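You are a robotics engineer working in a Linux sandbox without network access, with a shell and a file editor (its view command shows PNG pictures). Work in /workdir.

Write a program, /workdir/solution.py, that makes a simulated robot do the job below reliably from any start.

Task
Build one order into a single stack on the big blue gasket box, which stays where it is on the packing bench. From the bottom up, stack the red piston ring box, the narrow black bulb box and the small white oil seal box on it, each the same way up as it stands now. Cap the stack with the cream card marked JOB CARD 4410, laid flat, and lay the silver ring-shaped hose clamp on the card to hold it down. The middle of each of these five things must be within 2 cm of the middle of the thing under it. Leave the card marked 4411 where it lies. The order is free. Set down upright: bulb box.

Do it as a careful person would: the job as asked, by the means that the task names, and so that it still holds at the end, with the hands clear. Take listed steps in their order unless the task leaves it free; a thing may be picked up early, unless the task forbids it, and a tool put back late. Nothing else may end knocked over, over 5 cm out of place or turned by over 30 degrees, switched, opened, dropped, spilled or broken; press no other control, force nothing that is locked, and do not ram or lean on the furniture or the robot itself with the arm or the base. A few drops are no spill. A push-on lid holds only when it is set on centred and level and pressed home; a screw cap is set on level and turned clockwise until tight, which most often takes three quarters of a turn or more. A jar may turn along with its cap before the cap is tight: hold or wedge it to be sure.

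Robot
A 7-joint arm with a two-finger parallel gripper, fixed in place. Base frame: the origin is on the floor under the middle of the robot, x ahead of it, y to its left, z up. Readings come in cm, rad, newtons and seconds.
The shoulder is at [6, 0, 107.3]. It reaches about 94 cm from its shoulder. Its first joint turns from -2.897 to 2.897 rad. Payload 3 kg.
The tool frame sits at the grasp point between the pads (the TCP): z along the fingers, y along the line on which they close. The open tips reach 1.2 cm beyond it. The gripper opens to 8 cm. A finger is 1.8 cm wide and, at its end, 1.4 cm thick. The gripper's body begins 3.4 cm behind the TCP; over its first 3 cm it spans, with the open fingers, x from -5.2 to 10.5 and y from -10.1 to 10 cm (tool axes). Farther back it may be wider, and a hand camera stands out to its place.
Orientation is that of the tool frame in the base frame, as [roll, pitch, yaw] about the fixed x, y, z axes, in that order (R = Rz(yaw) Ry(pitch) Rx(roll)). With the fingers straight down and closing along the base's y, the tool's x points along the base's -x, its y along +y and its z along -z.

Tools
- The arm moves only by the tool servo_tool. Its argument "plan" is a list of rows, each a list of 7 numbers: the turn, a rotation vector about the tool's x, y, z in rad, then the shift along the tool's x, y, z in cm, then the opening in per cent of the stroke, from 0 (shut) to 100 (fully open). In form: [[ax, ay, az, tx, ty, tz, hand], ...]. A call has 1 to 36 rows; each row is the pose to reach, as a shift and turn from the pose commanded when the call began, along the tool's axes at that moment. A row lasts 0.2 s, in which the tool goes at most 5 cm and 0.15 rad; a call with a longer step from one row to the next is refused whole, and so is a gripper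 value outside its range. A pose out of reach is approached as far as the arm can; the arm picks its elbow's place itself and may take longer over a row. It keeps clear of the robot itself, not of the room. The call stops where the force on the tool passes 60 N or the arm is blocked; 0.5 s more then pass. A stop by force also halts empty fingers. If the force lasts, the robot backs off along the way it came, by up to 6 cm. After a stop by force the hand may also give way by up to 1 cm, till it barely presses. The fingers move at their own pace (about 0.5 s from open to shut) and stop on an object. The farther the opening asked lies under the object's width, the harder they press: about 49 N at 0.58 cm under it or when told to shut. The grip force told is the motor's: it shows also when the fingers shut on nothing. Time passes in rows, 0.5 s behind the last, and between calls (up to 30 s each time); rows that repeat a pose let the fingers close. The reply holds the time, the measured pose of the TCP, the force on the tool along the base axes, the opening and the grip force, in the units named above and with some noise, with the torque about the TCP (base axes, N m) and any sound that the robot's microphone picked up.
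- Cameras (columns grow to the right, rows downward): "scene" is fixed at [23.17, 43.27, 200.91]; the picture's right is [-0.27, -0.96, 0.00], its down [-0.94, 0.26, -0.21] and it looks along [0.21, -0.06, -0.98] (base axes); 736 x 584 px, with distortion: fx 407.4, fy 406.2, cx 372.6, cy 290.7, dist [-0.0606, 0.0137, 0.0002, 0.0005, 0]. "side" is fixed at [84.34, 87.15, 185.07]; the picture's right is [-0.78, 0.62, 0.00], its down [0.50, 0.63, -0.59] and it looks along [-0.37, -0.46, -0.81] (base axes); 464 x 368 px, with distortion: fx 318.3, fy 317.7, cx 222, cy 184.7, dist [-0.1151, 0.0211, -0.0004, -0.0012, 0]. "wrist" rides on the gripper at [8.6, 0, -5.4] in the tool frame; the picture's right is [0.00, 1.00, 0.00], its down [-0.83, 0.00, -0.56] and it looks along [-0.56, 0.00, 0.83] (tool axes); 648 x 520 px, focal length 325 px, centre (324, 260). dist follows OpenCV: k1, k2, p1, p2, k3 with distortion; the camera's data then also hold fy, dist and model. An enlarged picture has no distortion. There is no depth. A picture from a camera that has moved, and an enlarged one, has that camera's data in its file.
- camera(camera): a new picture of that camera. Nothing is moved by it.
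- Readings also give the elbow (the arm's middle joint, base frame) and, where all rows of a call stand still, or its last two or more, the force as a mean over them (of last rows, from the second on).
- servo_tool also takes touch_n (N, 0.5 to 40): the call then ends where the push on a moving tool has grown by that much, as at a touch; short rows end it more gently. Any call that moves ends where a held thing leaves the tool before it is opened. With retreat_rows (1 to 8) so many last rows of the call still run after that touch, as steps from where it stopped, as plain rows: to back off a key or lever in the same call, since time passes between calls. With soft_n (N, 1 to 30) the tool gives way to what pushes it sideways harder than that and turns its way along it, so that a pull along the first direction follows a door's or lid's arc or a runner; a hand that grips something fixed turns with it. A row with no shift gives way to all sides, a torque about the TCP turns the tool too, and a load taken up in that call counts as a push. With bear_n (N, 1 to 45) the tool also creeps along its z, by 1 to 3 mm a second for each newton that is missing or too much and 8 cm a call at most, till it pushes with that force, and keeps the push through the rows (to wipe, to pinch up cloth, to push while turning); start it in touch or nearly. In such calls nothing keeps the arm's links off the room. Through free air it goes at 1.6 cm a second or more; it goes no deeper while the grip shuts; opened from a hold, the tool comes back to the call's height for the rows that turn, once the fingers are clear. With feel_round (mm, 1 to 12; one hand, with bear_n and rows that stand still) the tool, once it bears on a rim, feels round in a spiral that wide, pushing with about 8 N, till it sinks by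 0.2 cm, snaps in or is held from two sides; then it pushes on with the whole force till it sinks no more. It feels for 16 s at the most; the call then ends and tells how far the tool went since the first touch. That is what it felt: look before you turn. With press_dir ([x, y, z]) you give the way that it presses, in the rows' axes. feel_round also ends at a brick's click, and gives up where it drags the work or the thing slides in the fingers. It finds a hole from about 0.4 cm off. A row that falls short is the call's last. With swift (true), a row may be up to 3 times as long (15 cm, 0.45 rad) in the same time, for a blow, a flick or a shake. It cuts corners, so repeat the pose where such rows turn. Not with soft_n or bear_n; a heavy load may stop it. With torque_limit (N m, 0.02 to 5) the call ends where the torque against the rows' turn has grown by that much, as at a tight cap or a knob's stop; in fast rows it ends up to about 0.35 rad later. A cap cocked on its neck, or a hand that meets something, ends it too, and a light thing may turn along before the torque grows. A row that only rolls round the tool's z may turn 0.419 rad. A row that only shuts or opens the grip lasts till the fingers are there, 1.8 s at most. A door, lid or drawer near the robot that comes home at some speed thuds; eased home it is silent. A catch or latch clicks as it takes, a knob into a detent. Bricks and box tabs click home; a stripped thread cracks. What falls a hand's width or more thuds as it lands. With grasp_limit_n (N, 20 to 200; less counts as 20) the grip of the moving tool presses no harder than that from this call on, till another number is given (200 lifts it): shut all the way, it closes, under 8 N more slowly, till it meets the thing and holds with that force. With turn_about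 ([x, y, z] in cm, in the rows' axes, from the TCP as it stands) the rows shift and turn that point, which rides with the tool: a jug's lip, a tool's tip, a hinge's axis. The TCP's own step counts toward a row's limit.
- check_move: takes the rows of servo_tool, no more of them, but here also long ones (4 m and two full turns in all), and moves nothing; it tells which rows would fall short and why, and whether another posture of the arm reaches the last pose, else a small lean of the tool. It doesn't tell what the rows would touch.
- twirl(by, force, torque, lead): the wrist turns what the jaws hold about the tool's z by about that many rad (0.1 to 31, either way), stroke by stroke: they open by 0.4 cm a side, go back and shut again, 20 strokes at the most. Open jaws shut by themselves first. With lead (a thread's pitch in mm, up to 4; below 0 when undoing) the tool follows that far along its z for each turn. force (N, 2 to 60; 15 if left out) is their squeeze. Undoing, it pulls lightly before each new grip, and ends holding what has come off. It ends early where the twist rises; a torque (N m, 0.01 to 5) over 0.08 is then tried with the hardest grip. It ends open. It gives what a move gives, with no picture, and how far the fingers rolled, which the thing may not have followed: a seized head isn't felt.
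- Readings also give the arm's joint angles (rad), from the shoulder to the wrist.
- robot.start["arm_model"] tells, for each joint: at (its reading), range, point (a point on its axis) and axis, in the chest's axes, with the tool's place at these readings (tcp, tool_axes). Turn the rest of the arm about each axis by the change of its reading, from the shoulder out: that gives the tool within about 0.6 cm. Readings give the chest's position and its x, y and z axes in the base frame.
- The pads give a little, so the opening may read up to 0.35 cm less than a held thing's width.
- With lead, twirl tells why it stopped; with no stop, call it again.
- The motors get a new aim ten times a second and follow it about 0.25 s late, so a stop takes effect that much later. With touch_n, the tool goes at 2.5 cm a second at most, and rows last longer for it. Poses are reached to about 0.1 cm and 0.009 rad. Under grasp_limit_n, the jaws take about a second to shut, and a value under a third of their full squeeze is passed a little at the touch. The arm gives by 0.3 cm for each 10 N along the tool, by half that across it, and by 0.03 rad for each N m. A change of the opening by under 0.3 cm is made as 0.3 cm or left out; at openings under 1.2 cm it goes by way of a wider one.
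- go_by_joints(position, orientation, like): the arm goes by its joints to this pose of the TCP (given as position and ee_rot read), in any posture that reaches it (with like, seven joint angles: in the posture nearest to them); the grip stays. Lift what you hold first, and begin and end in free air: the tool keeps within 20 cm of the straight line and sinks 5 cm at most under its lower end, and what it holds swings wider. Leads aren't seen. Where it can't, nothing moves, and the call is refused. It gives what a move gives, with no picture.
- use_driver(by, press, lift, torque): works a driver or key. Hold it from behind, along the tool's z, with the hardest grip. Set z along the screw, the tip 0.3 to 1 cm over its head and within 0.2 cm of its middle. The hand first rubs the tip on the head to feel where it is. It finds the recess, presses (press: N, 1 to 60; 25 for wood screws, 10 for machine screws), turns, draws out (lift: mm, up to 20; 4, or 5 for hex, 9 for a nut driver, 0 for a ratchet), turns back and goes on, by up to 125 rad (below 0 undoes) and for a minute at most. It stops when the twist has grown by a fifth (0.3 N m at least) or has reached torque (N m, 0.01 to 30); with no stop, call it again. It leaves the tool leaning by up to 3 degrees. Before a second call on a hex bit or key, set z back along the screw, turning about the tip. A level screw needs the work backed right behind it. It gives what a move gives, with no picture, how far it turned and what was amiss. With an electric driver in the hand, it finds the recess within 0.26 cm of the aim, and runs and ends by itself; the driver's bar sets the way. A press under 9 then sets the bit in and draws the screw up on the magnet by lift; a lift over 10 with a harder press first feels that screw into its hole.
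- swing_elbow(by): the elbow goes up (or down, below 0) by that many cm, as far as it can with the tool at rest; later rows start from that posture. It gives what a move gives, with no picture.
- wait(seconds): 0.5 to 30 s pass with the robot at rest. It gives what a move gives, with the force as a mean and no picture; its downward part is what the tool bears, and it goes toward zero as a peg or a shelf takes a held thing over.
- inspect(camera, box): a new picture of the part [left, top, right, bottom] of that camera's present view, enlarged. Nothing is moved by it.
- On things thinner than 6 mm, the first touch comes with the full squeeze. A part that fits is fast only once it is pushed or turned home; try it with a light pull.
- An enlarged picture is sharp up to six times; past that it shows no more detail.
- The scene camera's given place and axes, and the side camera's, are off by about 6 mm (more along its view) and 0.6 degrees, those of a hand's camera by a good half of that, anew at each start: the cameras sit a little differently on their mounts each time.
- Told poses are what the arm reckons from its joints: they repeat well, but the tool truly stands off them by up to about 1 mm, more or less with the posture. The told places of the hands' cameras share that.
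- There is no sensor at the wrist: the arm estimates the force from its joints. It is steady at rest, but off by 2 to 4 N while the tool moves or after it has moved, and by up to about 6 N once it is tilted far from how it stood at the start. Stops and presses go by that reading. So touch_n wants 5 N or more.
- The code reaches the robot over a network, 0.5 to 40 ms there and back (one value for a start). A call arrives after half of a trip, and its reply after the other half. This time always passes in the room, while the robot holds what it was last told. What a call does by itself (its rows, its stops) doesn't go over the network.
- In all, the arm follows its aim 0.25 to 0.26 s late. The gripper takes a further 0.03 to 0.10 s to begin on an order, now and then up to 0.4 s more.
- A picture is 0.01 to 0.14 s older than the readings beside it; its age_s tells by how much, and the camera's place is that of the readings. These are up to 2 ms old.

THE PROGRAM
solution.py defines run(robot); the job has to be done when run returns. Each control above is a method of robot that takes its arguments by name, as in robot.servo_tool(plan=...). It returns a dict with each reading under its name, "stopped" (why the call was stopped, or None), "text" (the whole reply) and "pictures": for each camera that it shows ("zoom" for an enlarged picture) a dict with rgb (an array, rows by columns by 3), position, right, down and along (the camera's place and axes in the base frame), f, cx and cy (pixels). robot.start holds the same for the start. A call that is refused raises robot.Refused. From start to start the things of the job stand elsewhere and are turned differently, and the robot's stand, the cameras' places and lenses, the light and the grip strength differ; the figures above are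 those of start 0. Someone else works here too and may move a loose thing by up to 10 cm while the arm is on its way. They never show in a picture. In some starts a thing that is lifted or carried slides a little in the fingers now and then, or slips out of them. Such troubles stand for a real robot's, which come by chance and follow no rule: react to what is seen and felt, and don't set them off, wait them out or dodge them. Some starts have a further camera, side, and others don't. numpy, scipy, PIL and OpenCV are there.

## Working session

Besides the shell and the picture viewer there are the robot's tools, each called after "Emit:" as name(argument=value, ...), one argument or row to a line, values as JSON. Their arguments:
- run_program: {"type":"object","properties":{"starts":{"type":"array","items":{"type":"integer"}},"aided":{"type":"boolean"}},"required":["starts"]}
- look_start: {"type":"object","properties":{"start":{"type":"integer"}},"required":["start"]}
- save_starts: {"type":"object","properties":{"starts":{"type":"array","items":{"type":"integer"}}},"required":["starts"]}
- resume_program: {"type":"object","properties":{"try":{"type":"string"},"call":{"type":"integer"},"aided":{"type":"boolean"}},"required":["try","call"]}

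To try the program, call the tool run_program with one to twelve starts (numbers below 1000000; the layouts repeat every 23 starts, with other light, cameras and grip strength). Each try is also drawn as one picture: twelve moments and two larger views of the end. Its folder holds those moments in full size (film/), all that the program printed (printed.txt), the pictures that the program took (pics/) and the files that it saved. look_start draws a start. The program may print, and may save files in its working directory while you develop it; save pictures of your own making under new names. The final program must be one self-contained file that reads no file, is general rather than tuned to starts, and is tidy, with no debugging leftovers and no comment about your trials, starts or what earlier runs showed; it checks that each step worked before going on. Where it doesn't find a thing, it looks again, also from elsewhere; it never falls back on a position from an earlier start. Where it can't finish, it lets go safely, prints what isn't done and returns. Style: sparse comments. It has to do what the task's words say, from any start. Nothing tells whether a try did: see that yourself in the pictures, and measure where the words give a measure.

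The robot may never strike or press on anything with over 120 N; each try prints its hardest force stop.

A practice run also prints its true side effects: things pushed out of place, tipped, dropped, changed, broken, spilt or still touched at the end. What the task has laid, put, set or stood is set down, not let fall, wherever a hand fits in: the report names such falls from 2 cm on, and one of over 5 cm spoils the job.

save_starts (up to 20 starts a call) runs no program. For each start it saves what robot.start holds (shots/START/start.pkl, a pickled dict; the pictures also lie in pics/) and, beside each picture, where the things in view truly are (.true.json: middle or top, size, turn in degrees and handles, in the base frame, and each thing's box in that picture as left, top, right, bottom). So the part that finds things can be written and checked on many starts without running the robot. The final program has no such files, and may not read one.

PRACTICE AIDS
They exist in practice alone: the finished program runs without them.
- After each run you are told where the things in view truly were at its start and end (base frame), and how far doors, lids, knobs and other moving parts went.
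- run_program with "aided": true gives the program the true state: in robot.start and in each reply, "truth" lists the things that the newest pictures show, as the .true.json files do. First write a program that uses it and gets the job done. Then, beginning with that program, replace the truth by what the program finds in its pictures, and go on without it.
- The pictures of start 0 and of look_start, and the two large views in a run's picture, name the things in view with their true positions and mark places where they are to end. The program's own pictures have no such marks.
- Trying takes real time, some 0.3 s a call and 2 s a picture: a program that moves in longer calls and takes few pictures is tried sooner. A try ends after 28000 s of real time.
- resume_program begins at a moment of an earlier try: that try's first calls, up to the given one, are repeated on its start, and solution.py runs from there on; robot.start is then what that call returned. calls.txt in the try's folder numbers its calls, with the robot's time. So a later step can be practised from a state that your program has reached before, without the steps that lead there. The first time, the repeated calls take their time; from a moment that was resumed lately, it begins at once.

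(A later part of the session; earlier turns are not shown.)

```bash
cd /workdir && cat src/03_camera.py src/04_finders.py
```

```text
# ---------------------------------------------------------------- pictures

CAMERA = np.array([8.6, 0.0, -5.4])     # the hand camera's place in the tool frame


class View:
    """A picture in log RGB; what the fingers cover is NaN."""

    def __init__(self, picture, tool=None, width=0.0, mount=np.eye(4)):
        self.told = pose(picture["position"], np.transpose([picture[k] for k in ("right", "down", "along")]))
        self.T, self.wood = self.told @ mount, None
        self.focal = np.array([picture["f"], picture.get("fy", picture["f"])])
        self.centre = np.array([picture["cx"], picture["cy"]]) - 0.5
        self.radial = picture.get("dist", (0, 0))[:2]
        self.image = np.log(picture["rgb"].astype(np.float32) + 12)
        if tool is not None:
            y = width / 2
            for side in (-1, 1):
                tip = grid((-1.1, 1.1), (y - 0.2, y + 1.7), (-0.8, 1.4))
                root = grid((-1.5, 1.5), (y + 0.3, y + 3.3), (-3.6,))
                self.cover(carry_points(tool, np.r_[tip, root] * [1, side, 1]))
            self.cover(carry_points(tool, grid((-2.3, 2.3), (-10, 10), (-3.3,))))

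    eye = property(lambda self: self.T[:3, 3])

    def hull(self, points):
        return cv2.convexHull(np.clip(self.project(points), -4000, 4000).astype(np.int32))

    def cover(self, points):
        cv2.fillConvexPoly(self.image, self.hull(points), (np.nan,) * 3)

    def project(self, points):
        p = (points - self.eye) @ self.T[:3, :3]
        xy = p[..., :2] / np.maximum(p[..., 2:], 0.01)
        r2 = np.minimum((xy ** 2).sum(-1, keepdims=True), 3)
        return xy * (1 + self.radial[0] * r2 + self.radial[1] * r2 ** 2) * self.focal + self.centre

    def pixels(self, where, image=None):
        image = self.image if image is None else image
        count = where.size // 2
        rows = np.resize(np.clip(where, -9, 9999).astype(np.float32), (count // 1024 + 1, 1024, 2))
        values = cv2.remap(image, rows, None, cv2.INTER_LINEAR, borderValue=(np.nan,) * 4)
        return values.reshape(-1, *image.shape[2:])[:count].reshape(where.shape[:-1] + image.shape[2:])

    def at(self, points, image=None):
        return self.pixels(self.project(points), image)


def mean(values, axis=None, default=0.0):
    """The mean of what isn't NaN."""
    count = np.isfinite(values).sum(axis)
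    return np.where(count > 0, np.nansum(values, axis) / np.maximum(count, 1), default)


def peak(values):
    """Where each row has its maximum, to a fraction of a step."""
    k = np.clip(values.argmax(-1), 1, values.shape[-1] - 2)[..., None]
    a, b, c = (np.take_along_axis(values, k + d, -1)[..., 0] for d in (-1, 0, 1))
    return k[..., 0] + np.clip((c - a) / np.maximum(4 * b - 2 * a - 2 * c, 1e-9), -1, 1)


def warmth(colour):
    return colour[..., 0] - colour[..., 2]


def rough_bench(view, shoulder, z):
    """The front edge is the line where wood begins, going outward from the robot."""
    image = cv2.blur(warmth(view.image), (5, 5))
    depths, sides, best = np.arange(20.0, 85), np.arange(-100.0, 100, 2), (-np.inf, None)
    for facing in np.radians(np.arange(-180, 180, 1.5)):
        bench = Bench(facing, shoulder @ heading(facing), z)
        values = view.at(bench.at(depths[:, None], sides + bench.side(shoulder)), image)
        steps = np.nansum(np.clip(values[4:] - values[:-4], -0.25, 0.25), 1)
        steps = np.convolve(steps, np.ones(3), "same")
        if steps.max() > best[0]:
            best = steps.max(), Bench(facing, bench.edge + depths[0] + 2 + peak(steps), z)
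    return best[1]


def matches(views, bench, reach):
    """Spots of the bench's grain seen in two views: the views' numbers, and the rays in their axes."""
    cell, half = 0.15, 12
    far = half + int(reach / cell)
    sides = [bench.side(view.eye) for view in views]
    origin = np.array([2.0, min(sides) - 25])
    spots = bench.at(np.arange(origin[0], 42, cell)[:, None], np.arange(origin[1], max(sides) + 25, cell))
    maps = [view.at(spots).mean(-1) for view in views]
    usable = [cv2.erode(np.isfinite(m).astype(np.uint8), np.ones((2 * far + 1,) * 2), borderValue=0) for m in maps]
    maps = [np.nan_to_num(m, nan=mean(m)) for m in maps]
    maps = [cv2.GaussianBlur(m, (0, 0), 0.9) - cv2.GaussianBlur(m, (0, 0), 6) for m in maps]
    found = []
    for i, j in itertools.combinations(range(len(views)), 2):
        corners = cv2.goodFeaturesToTrack(np.tanh(maps[i] * 15), 250, 0.01, 12, mask=usable[i] & usable[j], blockSize=9)
        for c, r in ([] if corners is None else corners[:, 0].astype(int)):
            fit = cv2.matchTemplate(maps[j][r - far:r + far + 1, c - far:c + far + 1],
                                    maps[i][r - half:r + half + 1, c - half:c + half + 1], cv2.TM_CCOEFF_NORMED)
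            dr, dc = np.unravel_index(fit.argmax(), fit.shape)
            if fit.max() > 0.75 and 0 < min(dr, dc) and max(dr, dc) < len(fit) - 1:
                shift = np.array([peak(fit[:, dc]), peak(fit[dr])]) - (far - half)
                a, b = spots[r, c], bench.at(*(origin + cell * ([r, c] + shift)))
                found.append((i, j, (a - views[i].eye) @ views[i].T[:3, :3], (b - views[j].eye) @ views[j].T[:3, :3]))
    return [np.array(column) for column in zip(*found)]


def calibrate(views, bench):
    """Finds how the hand camera sits on its mount, and the bench's height; returns the mount."""
    told, x = np.array([view.told for view in views]), np.r_[np.zeros(6), bench.z]

    def misses(x):
        cameras, hits = told @ pose(x[:3], spin(x[3:6])), []
        for T, ray in ((cameras[first], rays), (cameras[second], other_rays)):
            ray = (T[:, :3, :3] @ ray[..., None])[..., 0]
            hits.append(T[:, :2, 3] + ray[:, :2] * ((x[6] - T[:, 2, 3]) / ray[:, 2])[:, None])
        return hits[0] - hits[1]

    for reach, scales in ((3.5, (1.0, 0.3, 0.1)), (0.6, (0.1, 0.04))):
        found = matches(views, bench, reach)
        if not found:
            raise Setback("the bench's top isn't seen")
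        first, second, rays, other_rays = found
        for scale in scales:
            x = least_squares(lambda x: np.r_[misses(x).ravel(), x[:3] * 0.05, x[3:6]], x,
                              loss="cauchy", f_scale=scale, x_scale=[1, 1, 1, .02, .02, .02, 1]).x
        mount, bench.z = pose(x[:3], spin(x[3:6])), x[6]
        for view in views:
            view.T = view.told @ mount
    if (np.linalg.norm(misses(x), axis=1) < 0.1).sum() < 60:
        raise Setback("the views of the bench don't agree")
    return mount
# ---------------------------------------------------------------- finding things

PALE = (SEAL, CARD, OTHER_CARD)
EDGES = [(k, (k + 1) % 3, (k + 2) % 3, a, b) for k in range(3) for a in (-1, 1) for b in (-1, 1)]


def likeness(name, colour):
    """From 0 to 1: how well log colours, relative to the wood's, suit that thing."""
    red, green, blue = np.moveaxis(colour, -1, 0)
    if name == BLUE:
        return ramp(blue - red, 0.3, 0.7)
    if name == RED:
        return ramp(red - green, 0.05, 0.4)
    if name == BULB:
        return (ramp(1.3 * (blue - red) - 0.8 * green, 0.2, 0.7) * ramp(blue - red, 0.8, 0.55)
                * ramp(red - green, 0.3, 0.15))
    return ramp(np.minimum(green, red + 0.15), 0.08, 0.33) * ramp(red - green, 0.15, 0.03)


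def outline(view, poses, size, top_only, count):
    """Points on boxes' edges, their pixels, outward normals, and the edges' lengths where they bound it."""
    half, local = np.asarray(size) / 2, np.zeros((12, count, 3))
    eye = np.einsum("nji,nj->ni", poses[:, :3, :3], view.eye - poses[:, :3, 3])
    bounds = np.zeros((len(poses), 12), bool)
    for e, (k, i, j, a, b) in enumerate(EDGES):
        local[e][:, k], local[e][:, i], local[e][:, j] = np.linspace(-0.85, 0.85, count), a, b
        bounds[:, e] = local[e][:, 2].min() == 1 if top_only else (a * eye[:, i] > half[i]) != (b * eye[:, j] > half[j])
    used = bounds.any(0)
    local = local[used]
    points = carry_points(poses, local.reshape(-1, 3) * half).reshape(len(poses), -1, count, 3)
    pixels = view.project(points)
    along = pixels[:, :, -1:] - pixels[:, :, :1]
    normal = unit(along[..., ::-1] * [1, -1])
    centre = view.project(poses[:, :3, 3] + poses[:, :3, 2] * half[2] * top_only)
    normal *= np.sign(((pixels[:, :, :1] - centre[:, None, None]) * normal).sum(-1, keepdims=True))
    scale = view.focal[0] / np.linalg.norm(points - view.eye, axis=-1, keepdims=True)
    return local, points, pixels, normal * scale, bounds[:, used] * np.linalg.norm(along[:, :, 0], axis=-1)


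def contrast(view, image, poses, size, top_only, reach, others=(), count=4):
    """How much more alike the inside of each pose's outline is than the outside, and the share in view."""
    _, points, pixels, normal, length = outline(view, poses, size, top_only, count)
    step = view.pixels(pixels - reach * normal, image) - view.pixels(pixels + reach * normal, image)
    for box in others:
        step[box.hides(view.eye, points + 0.05 * UP)] = np.nan
    weight = length * np.isfinite(step).mean(-1)
    edges, total = mean(step, -1), weight.sum(-1) + 1e-9
    average = (edges * weight).sum(-1) / total
    worst = np.where(weight > 0.1 * length.sum(-1, keepdims=True), edges, 1).min(-1)
    return 0.6 * average + 0.4 * np.minimum(worst, average), total / (length.sum(-1) + 1e-9)


def snap(view, box, top_only, window, others):
    """Where the box's edges really are: points in its frame, pixels, normals and weights."""
    local, points, pixels, normal, length = (x if k == 0 else x[0] for k, x in enumerate(
        outline(view, box.T[None], box.size, top_only, 12)))
    offsets = np.linspace(-window - 0.2, window + 0.2, int(window / 0.025) + 9)
    profile = view.pixels(pixels[:, :, None] + offsets[:, None] * normal[:, :, None])
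    for other in others:
        profile[other.hides(view.eye, points + 0.05 * UP)] = np.nan
    seen = np.isfinite(profile).all((-1, -2)) & (length[:, None] > 3)
    profile = np.where(seen[..., None, None], profile, np.nan)
    profile -= 0.6 * profile.mean(-1, keepdims=True) * (not top_only)
    change = unit(mean(profile[:, :, :3] - profile[:, :, -3:], (1, 2)))
    level = np.einsum("ektc,ec->ekt", np.nan_to_num(profile), change)
    step = (level[..., :-4] - level[..., 4:]) * (1 - 0.4 * (offsets[2:-2] / offsets[-1]) ** 2)
    where = offsets[2] + peak(step) * (offsets[1] - offsets[0])
    target = pixels + where[..., None] * normal
    weight = ramp(step.max(-1), 0.02, 0.12) * np.sqrt(length[:, None] / length.max())
    normal = np.broadcast_to(normal / (normal ** 2).sum(-1, keepdims=True), target.shape)
    return local[seen], target[seen], normal[seen], weight[seen]


def refine(views, box, top_only, others=(), resize=False):
    """Fits a level box to its edges in the views."""
    def shaped(x):
        size = box.size * (1 + np.r_[x[3:], 0] if resize else 1)
        return Box(flat([*(box.middle[:2] + x[:2]), box.foot + size[2] / 2], box.yaw + x[2]), size)

    def misses(x):
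        fit = shaped(x)
        return np.concatenate([x[:3] * 0.03, np.repeat(x[3:], 20) * 2] + [
            ((view.project(carry_points(fit.T, local * fit.size / 2)) - target) * normal).sum(-1) * weight
            for view, (local, target, normal, weight) in found])

    x, rims = np.zeros(5 if resize else 3), {top_only, False}
    for window in (0.45, 0.3, 0.2):
        found = [(view, snap(view, shaped(x), top, window, others)) for view in views for top in rims]
        x = least_squares(misses, x, loss="cauchy", f_scale=window / 3, x_scale="jac").x
    return shaped(x)


def search_box(view, name, size, spots, others=(), count=1):
    """The likeliest boxes (score, box) of that kind and size that stand on any of these spots."""
    image, top_only = likeness(name, view.image - view.wood).astype(np.float32), name in PALE
    if len(spots) > 100:
        inner = grid((-0.3, 0, 0.3), (-0.3, 0, 0.3), (0,)) * min(size[:2]) + [0, 0, size[2]]
        filled = np.nan_to_num(image)
        for box in others:
            if box.foot > spots[:, 2].min() + size[2] - 0.5:
                cv2.fillConvexPoly(filled, view.hull(carry_points(box.T, box.frame_points(30))), 0.5)
        spots = spots[view.at(spots + inner[4], cv2.dilate(filled, np.ones((9, 9)))) > 0.25]
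        spots = spots[mean(view.at(spots[:, None] + inner, filled), 1) > 0.2]
    spots = spots + UP * size[2] / 2
    if len(spots) > 1200:
        spots = spots[np.linspace(0, len(spots) - 1, 1200).astype(int)]
    if not len(spots):
        return []
    period = np.pi / 2 if abs(size[0] / size[1] - 1) < 0.08 else np.pi
    turn = 1.6 / max(size[:2])
    yaws = np.linspace(0, period, int(period / min(turn, 0.2)) + 1, endpoint=False)
    poses = flat(spots[:, None], yaws).reshape(-1, 4, 4)

    def rate(poses, reach, others=(), count=4):
        score, share = contrast(view, image, poses, size, top_only, reach, others, count)
        return score * ramp(share, 0.25, 0.75)

    scores, found = rate(poses, 0.7, others if len(spots) < 100 else ()), []
    for _ in range(count + 1):
        best = poses[scores.argmax()]
        scores[np.linalg.norm(poses[:, :2, 3] - best[:2, 3], axis=1) < 0.6 * min(size[:2])] = -9
        for step, reach in ((0.4, 0.5), (0.15, 0.3)):
            moves = grid(*[np.arange(-2, 3) * step] * 3)
            near = best @ flat(moves * [1, 1, 0], moves[:, 2] * turn)
            rates = rate(near, reach, others, 6) + 0.3 * rate(near, reach / 2, others, 6)
            best = near[rates.argmax()]
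        found.append((rates.max() / 1.3, Box(best, size)))
    return sorted(found, key=lambda item: -item[0])[:count]


def rim(view, centres, radius, dark, angles):
    """How far a ring of that radius stands out round each centre, as a light line or a dark band."""
    radii = radius + np.array([[-1], [0], [1]]) * (0.8 if dark else 0.33)
    levels = view.at(centres[:, None, None] + heading(angles)[:, None] * radii, np.ascontiguousarray(view.image[..., 2]))
    ridge = np.tanh((levels[..., 1] - (levels[..., 0] + levels[..., 2]) / 2) / 0.12)
    return -ridge if dark else ridge


def search_ring(view, spots, others, dark):
    """The likeliest hose clamp (score, box) on these spots; the box's x points to the screw."""
    size = np.array(SIZES[CLAMP])
    radius, height = size[0] / 2 - 0.05, size[2] / 2 if dark else size[2]
    spots = spots + UP * height
    spots = spots[np.isfinite(view.at(spots)[:, 0])]
    for box in others:
        clear = ~box.hides(view.eye, spots, 1.0) & (box.distance(spots) > 1.2)
        spots = spots[clear | (box.top < spots[:, 2] - height + 0.3)]
    if not len(spots):
        return []
    angles = np.linspace(0, 2 * np.pi, 36, endpoint=False)
    spots = spots[np.argsort(-np.nansum(rim(view, spots, radius, dark, angles[::3]), 1))[:60]]
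    spots = (spots[:, None] + grid(*[np.arange(-0.2, 0.21, 0.067)] * 2, (0,))).reshape(-1, 3)
    ridges = rim(view, spots, radius, dark, angles)
    scores = mean(ridges, 1) * ramp(np.isfinite(ridges).mean(1), 0.4, 0.8)
    centre = spots[scores.argmax()]
    band = view.at(centre + heading(angles)[:, None] * (radius + np.array([[0.4], [0.55], [1.0], [1.15]])))[..., 2]
    bulge = np.tanh(np.nan_to_num(band @ [1, 1, -1, -1]) * (-2 if dark else 2))
    bulge = sum(np.roll(bulge, k) for k in range(-2, 3))
    return [(scores.max(), Box(flat(centre + UP * (size[2] / 2 - height), angles[bulge.argmax()]), size))]


def ends_in_nought(view, card):
    """Above 0 where the card's heading ends in a glyph that is hollow, and below where it is a stroke."""
    x, y = np.arange(-0.49, 0.49, 0.004), np.arange(0.2, 0.47, 0.01)
    face = grid(y, x, (0,))[:, [1, 0, 2]].reshape(len(y), len(x), 3) * card.size
    bands = [view.at(carry_points(card.T, face * [way, way, 1])).mean(-1) for way in (1, -1)]
    if not np.isfinite(bands).all():
        return np.nan
    ink = max((np.percentile(band, 85) - band for band in bands), key=lambda ink: np.maximum(ink, 0).sum())
    rows = np.convolve(ink.mean(1), np.ones(9), "same")
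    line = ink[max(rows.argmax() - 2, 0):rows.argmax() + 3].mean(0)
    profile = ink[max(rows.argmax() - 7, 0):rows.argmax() + 8].mean(0)
    end = np.nonzero(profile[:-6] > 0.45 * np.percentile(profile, 80))[0].max()
    return (min(line[end - 4:end].max(), line[end - 14:end - 9].max()) - line[end - 8:end - 5].mean()) / line.max()


def fit_edge(views, bench):
    """Corrects the bench's front edge from views that look down past it."""
    depths, points = np.arange(-4.5, 4.5, 0.1), []
    for view in views:
        sides = bench.side(view.eye) + np.arange(-30, 30, 1.0)
        level = mean(warmth(view.at(bench.at(depths[:, None], sides[:, None, None] + [-0.3, 0, 0.3], -0.4))), -1, np.nan)
        steps = level[:, 4:] - level[:, :-4]
        seen = np.isfinite(steps).mean(1) > 0.6
        points += list(bench.at(depths[2] + 0.1 * peak(np.nan_to_num(steps[seen])), sides[seen]))
    if len(points) < 30:
        raise Setback("the bench's edge isn't seen")
    points, x = np.array(points), [bench.facing, bench.edge]
    for scale in (1.0, 0.3, 0.1):
        x = least_squares(lambda x: points @ heading(x[0]) - x[1], x, loss="cauchy", f_scale=scale).x
    bench.facing, bench.edge = x


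def fit_carton(views, bench):
    """The open carton, by its light rim."""
    size = np.array(SIZES[CARTON])
    t = np.linspace(-0.48, 0.48, 12)[:, None]
    across = np.repeat([[-1, 0, 0], [1, 0, 0], [0, -1, 0], [0, 1, 0]], len(t), 0)
    local = (across / 2 + np.tile(t, (4, 1)) * across[:, [1, 0, 2]] + UP / 2) * size - 0.2 * across
    local = local[:, None] + across[:, None] * np.array([[-0.55], [0], [0.55]])
    images = [np.ascontiguousarray(view.image[..., 1]) for view in views]

    def rate(x):
        poses = flat(bench.at(x[:, 0], x[:, 1], size[2] / 2 + x[:, 3]), bench.facing + x[:, 2])
        points = carry_points(poses, local.reshape(-1, 3))
        levels = np.array([view.at(points, image) for view, image in zip(views, images)]).reshape(len(views), len(x), -1, 3)
        return np.nansum(np.tanh((levels[..., 1] - np.maximum(levels[..., 0], levels[..., 2])) / 0.1).clip(0), (0, 2))

    middle = np.mean([bench.side(view.eye) for view in views])
    trials = grid(np.arange(30, 48, 0.35), middle + np.arange(-35, 35, 1.5), (-0.04, 0, 0.04), (0,))
    best = trials[rate(trials).argmax()]
    for steps in ((0.2, 0.3, 0.015, 0.3), (0.15, 0.3, 0.01, 0.2), (0.08, 0.1, 0.005, 0.1)):
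        trials = best + grid(np.arange(-2, 3), np.arange(-8, 9), np.arange(-2, 3), np.arange(-2, 3)) * steps
        best = trials[rate(trials).argmax()]
    return Box(flat(bench.at(best[0], best[1], size[2] / 2 + best[3]), bench.facing + best[2]), size)


def fit_clutter(views, bench, known):
    """Low boxes round whatever else covers the front part of the bench."""
    cell = 0.5
    middle = np.mean([bench.side(view.eye) for view in views])
    depths, sides = np.arange(1, 34, cell), middle + np.arange(-80, 80, cell)
    spots, greyness = bench.at(depths[:, None], sides), []
    for view in views:
        grey = warmth(view.wood - view.at(spots))
        for box in known:
            grey[box.hides(view.eye, spots, 0.8) | (box.inset(spots) > -0.8)] = np.nan
        greyness.append(grey)
    covered = (mean(np.clip(greyness, 0, 0.25), 0) > 0.13).astype(np.uint8)
    covered = cv2.morphologyEx(covered, cv2.MORPH_OPEN, np.ones((7, 7)))
    return [Box(flat(bench.at(depths[r] + (h - 1) * cell / 2, sides[c] + (w - 1) * cell / 2, 2), bench.facing),
                (h * cell, w * cell, 4)) for c, r, w, h, _ in cv2.connectedComponentsWithStats(covered)[2][1:]]
```

```bash
cd /workdir && cat src/05_scene.py src/06_plans.py
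```

```text
# ---------------------------------------------------------------- what is known

class Scene:
    """The bench and the things on it, as last seen."""

    def __init__(self, arm, bench):
        self.arm, self.bench, self.mount = arm, bench, np.eye(4)
        self.boxes, self.lost, self.clutter, self.wood = {}, set(STACK), [], None

    def others(self, name=None):
        return [box for other, box in self.boxes.items() if other != name]

    def room_for_arm(self):
        """The bench, and its back part, where fixtures stand."""
        return [self.bench.block(0, 0), self.bench.block(36, 20)]

    def obstacles(self, name=None):
        return self.room_for_arm() + self.others(name) + self.clutter

    def view(self, held=None):
        view = View(self.arm.picture("wrist"), self.arm.pose, self.arm.width, self.mount)
        if held is not None:
            view.cover(carry_points(held.T, held.frame_points(9) * (1 + 1.5 / held.size)))
        self.balance(view)
        return view

    def balance(self, view):
        """Takes the wood's colour in this picture as the reference for all others."""
        spots = self.bench.at(np.arange(1.5, 27)[:, None], self.bench.side(view.eye) + np.arange(-50.0, 50))
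        colours = view.at(spots)
        bare = np.isfinite(colours[..., 0])
        for box in self.others():
            bare &= ~box.hides(view.eye, spots, 1.5) & (box.inset(spots) < -1.5)
        if bare.sum() > 25:
            self.wood = np.median(colours[bare], 0)
        view.wood = mean(view.image, (0, 1)) if self.wood is None else self.wood

    def spots(self, name, size, around, radius, level=None):
        """Where near that point the thing could stand: on the bench or on another thing."""
        steps = np.arange(-radius, radius + 0.01, 0.25 if name == CLAMP else 0.6)
        points = grid(steps + around[0], steps + around[1], (self.bench.z,))
        depth = self.bench.depth(points)
        points, others = points[(depth > -1) & (depth < 42)], self.others(name)
        if level is not None:
            return points + UP * (level - self.bench.z)
        spots = np.concatenate([points] + [points[box.inset(points) > 0] + UP * (box.top - self.bench.z)
                                           for box in others if 1 < box.top - self.bench.z and box.size[2] < 10])
        for box in others:
            beside = (box.top > spots[:, 2] + (0.01 if name in PALE else 0.3)) & (box.foot < spots[:, 2] + size[2] - 0.3)
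            spots = spots[~beside | (box.inset(spots) < 1 - min(size[:2]) / 2)]
        return spots

    def rate(self, name, box, views):
        """How well the views bear the box out, and how much of it each shows."""
        marks = np.array([[contrast(view, likeness(name, view.image - view.wood).astype(np.float32), box.T[None],
                                    box.size, name in PALE, reach, self.others(name), 8)
                           for reach in (0.3, 0.9)] for view in views])[..., 0]
        scores, shares = marks[:, :, 0].mean(1), marks[:, 0, 1]
        weights = ramp(shares, 0.3, 0.9)
        return scores @ weights / max(weights.sum(), 0.6), shares

    def best(self, name, views, size, spots, read=False):
        """The thing as the views show it on one of these spots, or None."""
        others = self.others(name)
        if name == CLAMP:
            pale = np.zeros(len(spots), bool)
            for box in (self.boxes[other] for other in PALE if other in self.boxes):
                pale |= (box.inset(spots) > 0) & (abs(spots[:, 2] - box.top) < 0.3)
            found = [item for view in views for item in search_ring(view, spots[~pale], others, dark=False)
                     + search_ring(view, spots[pale], others, dark=True)]
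            score, box = max(found, key=lambda item: item[0], default=(0, None))
            return box if score > 0.7 else None
        rated = []
        for _, box in [item for view in views for item in search_box(view, name, size, spots, others, 2 + read)]:
            score, shares = self.rate(name, box, views)
            if score > (0.45 if name in PALE else 0.25):
                showing = [view for view, share in zip(views, shares) if share > 0.3]
                box = refine(showing, box, name in PALE, others, resize=len(showing) > 2)
                if read and name in (CARD, OTHER_CARD):
                    nought = mean(np.array([ends_in_nought(view, box) for view in showing]), default=0.2)
                    if nought < 0.15 if name == CARD else nought > 0.25:
                        continue
                rated.append((score, box))
        return max(rated, key=lambda item: item[0], default=(0, None))[1]

    def note(self, name, box):
        if box is not None:
            self.boxes[name] = box
            self.lost.discard(name)
        return box is not None

    def find(self, name, views, around, radius):
        """Searches for a thing; returns whether it was found."""
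        size = self.boxes[name].size if name in self.boxes else SIZES[name]
        return self.note(name, self.best(name, views, size, self.spots(name, size, around, radius), read=True))

    def confirm(self, name, view):
        """Measures a thing anew; returns whether it is seen about where it was."""
        old = self.boxes[name]
        return self.note(name, self.best(name, [view], old.size, self.spots(name, old.size, old.middle, 1.8, old.foot)))

    def shift_seen(self, name, view):
        """How far the thing seems shifted in a close view, which may show little of it; None if it is gone."""
        old, others = self.boxes[name], self.others(name)
        near, far = (self.spots(name, old.size, old.middle, radius, old.foot) for radius in (1.8, 8))
        if name == CLAMP:
            box = self.best(name, [view], old.size, near)
            return None if box is None else box.middle - old.middle
        found = search_box(view, name, old.size, near, others) + search_box(view, name, old.size, far, others)
        score, box = max(found, key=lambda item: item[0])
        if score < 0.2:
            return None
        box = refine([view], box, name in PALE, others)
        return box.middle - old.middle if abs(wrap(box.yaw - old.yaw, np.pi / 2)) < 0.12 else None

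    def borne_out(self, name, view):
        """Whether the few edges that a close view shows of the thing are where they should be."""
        box, image = self.boxes[name], likeness(name, view.image - view.wood).astype(np.float32)
        score, share = contrast(view, image, box.T[None], box.size, False, 0.6, self.others(name), 16)
        return score[0] > 0.2 or share[0] < 0.06

    def track(self, name, view):
        self.lost.add(name)
        return self.confirm(name, view) or self.find(name, [view], self.boxes[name].middle, 14)

    def shown(self, name, view):
        """The share of the thing's top rim that the view should show."""
        box = self.boxes[name]
        points = box.frame_points()
        points = carry_points(box.T, points[points[:, 2] > 0]) + 0.05 * UP
        hidden = np.any([other.hides(view.eye, points) | (other.inset(points) > 0) & (other.foot > box.top - 0.3)
                         for other in self.others(name)], 0)
        return np.mean(np.isfinite(view.at(points)[:, 0]) & ~hidden)

    def refresh(self, view, but=None):
        for name in list(self.boxes):
            if name not in (but, CARTON) and self.shown(name, view) > 0.85:
                self.track(name, view)

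    def measure(self, views):
        """Calibrates on the first views, and finds all that they show."""
        self.mount = calibrate(views, self.bench)
        fit_edge([view for view in views if self.bench.depth(view.eye) > -4], self.bench)
        self.boxes[CARTON] = fit_carton(views, self.bench)
        middle = np.mean([view.eye for view in views], 0)
        for name in (BLUE, RED, CARD, OTHER_CARD, SEAL, BULB, CLAMP):
            for view in views:
                self.balance(view)
            self.find(name, views, middle, 80)
        self.clutter = fit_clutter(views, self.bench, self.others())

    def load_on(self, name, but=None):
        """The topmost of the things that lie on this one, or None."""
        box = self.boxes[name]
        above = [other for other in STACK[1:] if other in self.boxes and other not in (name, but)
                 and self.boxes[other].foot > box.top - 0.02 - min(0.7, box.height / 3)
                 and box.inset(self.boxes[other].middle) > -1]
        return max(above, key=lambda other: self.boxes[other].top, default=None)

    def offset(self, name):
        """How far the thing is from the middle of what it belongs on."""
        if self.lost & {name, SUPPORT[name]}:
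            return np.inf
        box, under = self.boxes[name], self.boxes[SUPPORT[name]]
        return np.linalg.norm((box.middle - under.middle)[:2]) if abs(box.foot - under.top) < 0.7 < box.foot - self.bench.z else np.inf
# ---------------------------------------------------------------- planning
# A plan is a list of options (cost, poses, details) for Kinematics.choose.

OVERHANG_DEPTH = 2.0    # how far inside the edge a thing's middle stays when it is slid out
TURN_RADIUS = 6.5       # of the curves along which things are pushed
TILT = 0.65             # of the piston ring box as it is set down on its far edge
STEEP = 1.05            # of the fingers as the box slides off them
LEANS = (0, 0.2, 0.4, 0.55, 0.7, -0.2, -0.4, -0.55)


def backed(T, by):
    return shifted(T, -by * T[:3, 2])


def lifted(T, z, shoulder):
    """The pose at that height, drawn in as far as the arm's reach asks for."""
    wrist = backed(T, 21)[:3, 3] - shoulder
    rise, radius = z - T[2, 3], np.hypot(*wrist[:2])
    allowed = np.sqrt(max(np.linalg.norm(wrist), 70) ** 2 - (wrist[2] + rise) ** 2)
    return shifted(T, UP * rise - heading(azimuth(wrist)) * max(0, radius - allowed))


def load_room(poses, box, boxes):
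    """Clearance of a box whose frame takes these poses."""
    return room(carry_points(poses, box.frame_points()), 0, boxes)


def grips_from_above(scene, name):
    """Options: hover and grip; details: the opening and the width expected."""
    box, options = scene.boxes[name], []
    obstacles = [other for other in scene.obstacles(name) if other.top > box.foot + 0.3]
    floor = [scene.bench.block(-30, box.foot - scene.bench.z)]
    if name == CLAMP:
        ways = [(box.yaw + turn + k * np.pi, box.size[0], abs(turn)) for k in (0, 1) for turn in (0, -0.3, 0.3, -0.55, 0.55)]
    else:
        ways = [(box.yaw + k * np.pi / 2, box.size[1 - k % 2], 0) for k in range(4)]
    for (side, width, cost), lean, spare in itertools.product(ways, LEANS, (2.4, 1.2)):
        opening = min(STROKE, width + spare)
        if opening < width + 0.5 or (spare < 2 and opening == STROKE):
            continue
        T = pose([*box.middle[:2], box.top - 2.1 + 1.5 * abs(lean)], fingers_down(side, lean))
        T = shifted(T, UP * max(0, (0.15 if name == CLAMP else 0.45) - hand_room(T, opening, floor)))
        hover = backed(T, (box.top + 4.5 - T[2, 3]) / np.cos(lean))
        clear = min(hand_room(route([hover, T, shifted(T, 5 * UP)], 1.5, 1), opening, obstacles).min(), 2)
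        if clear > 0.3:
            options.append((cost + 1.2 * abs(lean) + 0.8 * (2 - clear) + 0.4 * (spare < 2), [hover, T], (opening, width)))
    return options


def grips_by_faces(scene, name, box, towards):
    """Options: view, approach and grip of a thing that overhangs; details: the opening and the width."""
    opening, options = 3.2 if name == CARD else 6.6, []
    obstacles = [other for other in scene.obstacles(name) if other.distance(box.middle) < 30]
    shifts = grid(np.arange(2.6, 7, 0.15), np.arange(-5.4, 5.5, 0.45) if name == CARD else (0,))
    for toward, side in itertools.product(towards, (1, -1)):
        places = box.middle + 0.15 * UP - shifts @ [heading(toward), heading(toward + np.pi / 2)]
        poses = pose(places, fingers_level(toward, side))
        bite = box.inset(carry_points(poses, np.array([[-0.5, 0, 0.6], [0.5, 0, 0.6]]))).min(1)
        if name == CARD:
            beside = (np.abs(shifts) - [TIP, 0.9]).max(1) - SIZES[SEAL][0] / 2
            costs = np.where((bite > 0.4) & (beside > -0.2), ramp(bite, 1.2, 0.4) + 2 * ramp(beside, 0.9, 0), np.inf)
        else:
            costs = np.where((bite > 0.8) & (bite < 1.4), 3 * abs(bite - 1.2), np.inf) + 4 * wrap(toward - box.yaw, np.pi / 2) ** 2
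        poses, costs = poses[np.isfinite(costs)], costs[np.isfinite(costs)]
        clear = np.minimum(hand_room(poses, opening, obstacles), hand_room(poses, box.size[2] + 0.5, obstacles))
        if (clear > 0.25).any():
            costs = np.where(clear > 0.25, costs + ramp(clear, 0.45, 0.25) / 2, np.inf)
            T = poses[costs.argmin()]
            path = [shifted(backed(T, 5), 6 * UP), backed(T, 5), T]
            if hand_room(route(path, 2, 1), opening, obstacles + [box]).min() > 0.25:
                options.append((costs.min(), path, (opening, box.size[2])))
    return options


def way_to_edge(bench, box, angles):
    """A box's poses as it is pushed over the edge along a curve, a straight and a curve, or None.

    The angles are those of its rear side against the bench's facing: at first, on the straight, and at last.
    """
    first, last = (np.linspace(a, b, int(abs(b - a) * TURN_RADIUS + 1.99)) for a, b in zip(angles, angles[1:]))
    turns = np.r_[first, last]
    between, lengths = (turns[1:] + turns[:-1]) / 2, np.abs(np.diff(turns)) * TURN_RADIUS
    lengths[len(first) - 1] = (bench.depth(box.middle) - OVERHANG_DEPTH - lengths @ np.cos(between)) / np.cos(angles[1])
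    if lengths.min() < 0:
        return None
    shifts = np.cumsum([np.zeros(3), *(heading(bench.facing + between) * lengths[:, None])], 0)
    return flat(box.middle - shifts, box.yaw + turns - turns[0])


def slides(scene, name, rear):
    """Options: the grip that would follow a push on the side with that azimuth; details: the thing's way."""
    bench, box, options = scene.bench, scene.boxes[name], []
    obstacles, first = scene.others(name) + scene.clutter, wrap(rear - bench.facing)
    least = min(0.7, load_room(box.T, box, obstacles) - 0.15)
    for straight, last in itertools.product((first, 0, -0.3, 0.3, -0.6, 0.6, -0.9, 0.9), (first, 0, -0.25, 0.25, -0.5, 0.5)):
        way = way_to_edge(bench, box, (first, straight, last)) if abs(straight) < 1 else None
        clear = [-1] if way is None else load_room(route(way, 1.0, 0.1), box, obstacles)
        if min(clear) > least:
            turning = (abs(straight - first) + abs(last - straight)) * (1.5 if name == CARD else 0.3)
            options.append((turning + 0.8 * ramp(clear[len(clear) // 3:], 2.5, 0.3).max(), way, bench.facing + last))
    return [(cost + more, poses, way) for cost, way, last in sorted(options, key=lambda option: option[0])[:20]
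            for more, poses, _ in grips_by_faces(scene, name, Box(way[-1], box.size),
                                                 bench.facing + np.array([-0.3, 0, 0.3]) if name == CARD else [last])]


def along_with(scene, name, way, T, opening, run_up=0):
    """The poses (view, hover, start, way, hover) of a hand that goes with the thing from pose T, and their cost."""
    box = scene.boxes[name]
    hand_way, start = way @ np.linalg.inv(box.T) @ T, shifted(T, run_up)
    view = backed(pose([*box.middle[:2], box.top], T[:3, :3]), 8)
    path = [view, shifted(start, UP * (box.top + 3.2 - T[2, 3])), start, *hand_way, shifted(hand_way[-1], 5 * UP)]
    obstacles = [other for other in scene.obstacles(name) if other.top > box.foot + 0.03]
    clear = min(hand_room(route(path, 3, 0.3), opening, obstacles).min(), 2,
                hand_room(np.array([start, T]), opening, [box, scene.bench.block(0, 0)], fingers=False).min())
    return path, 0.6 * (2 - clear) if clear > 0.3 else np.inf


def pushes(scene, name, way, rear):
    """Options for pushing on the side with that azimuth; details: the opening, and the force downward."""
    box, options = scene.boxes[name], []
    half = np.abs(heading(rear) @ box.T[:3, :3]) @ box.size / 2
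    opening, force = (3.0, 12) if name == CARD else (6.0, 0)
    for camera, lean in itertools.product((1, -1), (0.08, 0.2, 0.3, 0.42, 0.55)):
        R, sink = fingers_down(rear + (camera < 0) * np.pi, camera * lean), min(box.size[2], 1.6 - lean)
        corner = box.middle + heading(rear) * (half + sink * np.tan(lean)) + UP * (box.size[2] / 2 - sink)
        T = pose(corner - R @ [-0.9 * camera, 0, TIP], R)
        path, cost = along_with(scene, name, way, T, opening, 0.6 * heading(rear))
        if np.isfinite(cost):
            options.append((cost + 2 * lean, path, (opening, force)))
    return options


def drags(scene, name, shift):
    """Options for drawing the thing along by its top, which may slip; details as for pushes."""
    box, options = scene.boxes[name], []
    way = np.array([box.T, shifted(box.T, shift)])
    for side, lean, ahead in itertools.product(np.arange(16) * np.pi / 8, (0, 0.2, 0.4, 0.55, 0.65, -0.2, -0.4), (0, 1.5, 3)):
        R = fingers_down(side, lean)
        T = pose(box.middle + ahead * unit(shift) + UP * box.size[2] / 2 - R @ [-0.8 * np.sign(lean), 0, TIP], R)
        path, cost = along_with(scene, name, way, T, 2.0)
        if np.isfinite(cost):
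            options.append((cost + 1.2 * abs(lean) + 2 * (lean > 0.6) + 0.4 * ahead, path, (2.0, 8)))
    return options


def crossing(scene, name, hold, width, start, end, shoulder):
    """The lowest free way for a held thing from one hand pose to above another, or None."""
    box, obstacles = scene.boxes[name], scene.obstacles(name)
    for z in max(start[2, 3] + 2.5, end[2, 3] + 2.5) + np.arange(0, 22, 2):
        up = shifted(start, UP * min(z - start[2, 3], 4))
        way = [up, lifted(start, z, shoulder), lifted(end, z, shoulder), shifted(end, 2.5 * UP)]
        poses = route(way[1:], 2.5, 0.2)
        if min(hand_room(poses, width, obstacles).min(), load_room(poses @ hold, box, obstacles).min()) > 1.5:
            return way
    return None


def tilted_landing(box, hold, spot, toward, top):
    """Hand poses that rest the box on its far edge, let its near edge down on the lower finger, and leave."""
    hand, ahead, across = np.linalg.inv(hold), heading(toward), heading(toward + np.pi / 2)
    middle = np.array([*spot[:2], top]) - 0.4 * ahead       # it glides ahead a little
    lying = flat(middle + UP * box.size[2] / 2, toward - np.round(azimuth(hand[:3, 2]) / (np.pi / 2)) * np.pi / 2)
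    length, level = abs(ahead @ lying[:3, :3]) @ box.size, lying @ hand
    pivot = middle + ahead * length / 2
    poses = [pose(pivot, spin(across * TILT)) @ pose(-pivot) @ level]
    for dip, under in ((TILT, 1.6), (TILT + 0.1, 0.5), (STEEP, 0), (STEEP, -1.2)):
        R = spin(across * dip) @ level[:3, :3]
        tip = pivot + ahead * (under - length) + UP * (0.35 + FINGER * np.cos(dip))
        poses.append(pose(tip - R @ [0, -np.sign(level[2, 1]) * STROKE / 2, TIP], R))
    return poses + [backed(poses[-1], 6)]


def card_landings(scene, hold, spot, level):
    """Landings (cost, poses) for the card; the lower finger has to stay beside what it is laid on."""
    hand, obstacles, landings = np.linalg.inv(hold), scene.obstacles(CARD), []
    for toward, back in itertools.product(scene.bench.facing + np.arange(-1.3, 1.35, 0.1), (0, 0.3, 0.6, 0.9)):
        card = flat([*spot[:2], level + 0.25], toward - azimuth(hand[:3, 2]))
        T = card @ shifted(hand, back * unit(hand[:3, 3] * [1, 1, 0]))
        clear = min(hand_room(T, 0.1, obstacles), hand_room(np.array([T, backed(T, 5)]), 2.4, obstacles).min())
        if clear > 0.35:
            landings.append((1.5 * back + 2 * ramp(clear, 0.8, 0.35), [T, backed(T, 5)]))
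    return landings
```

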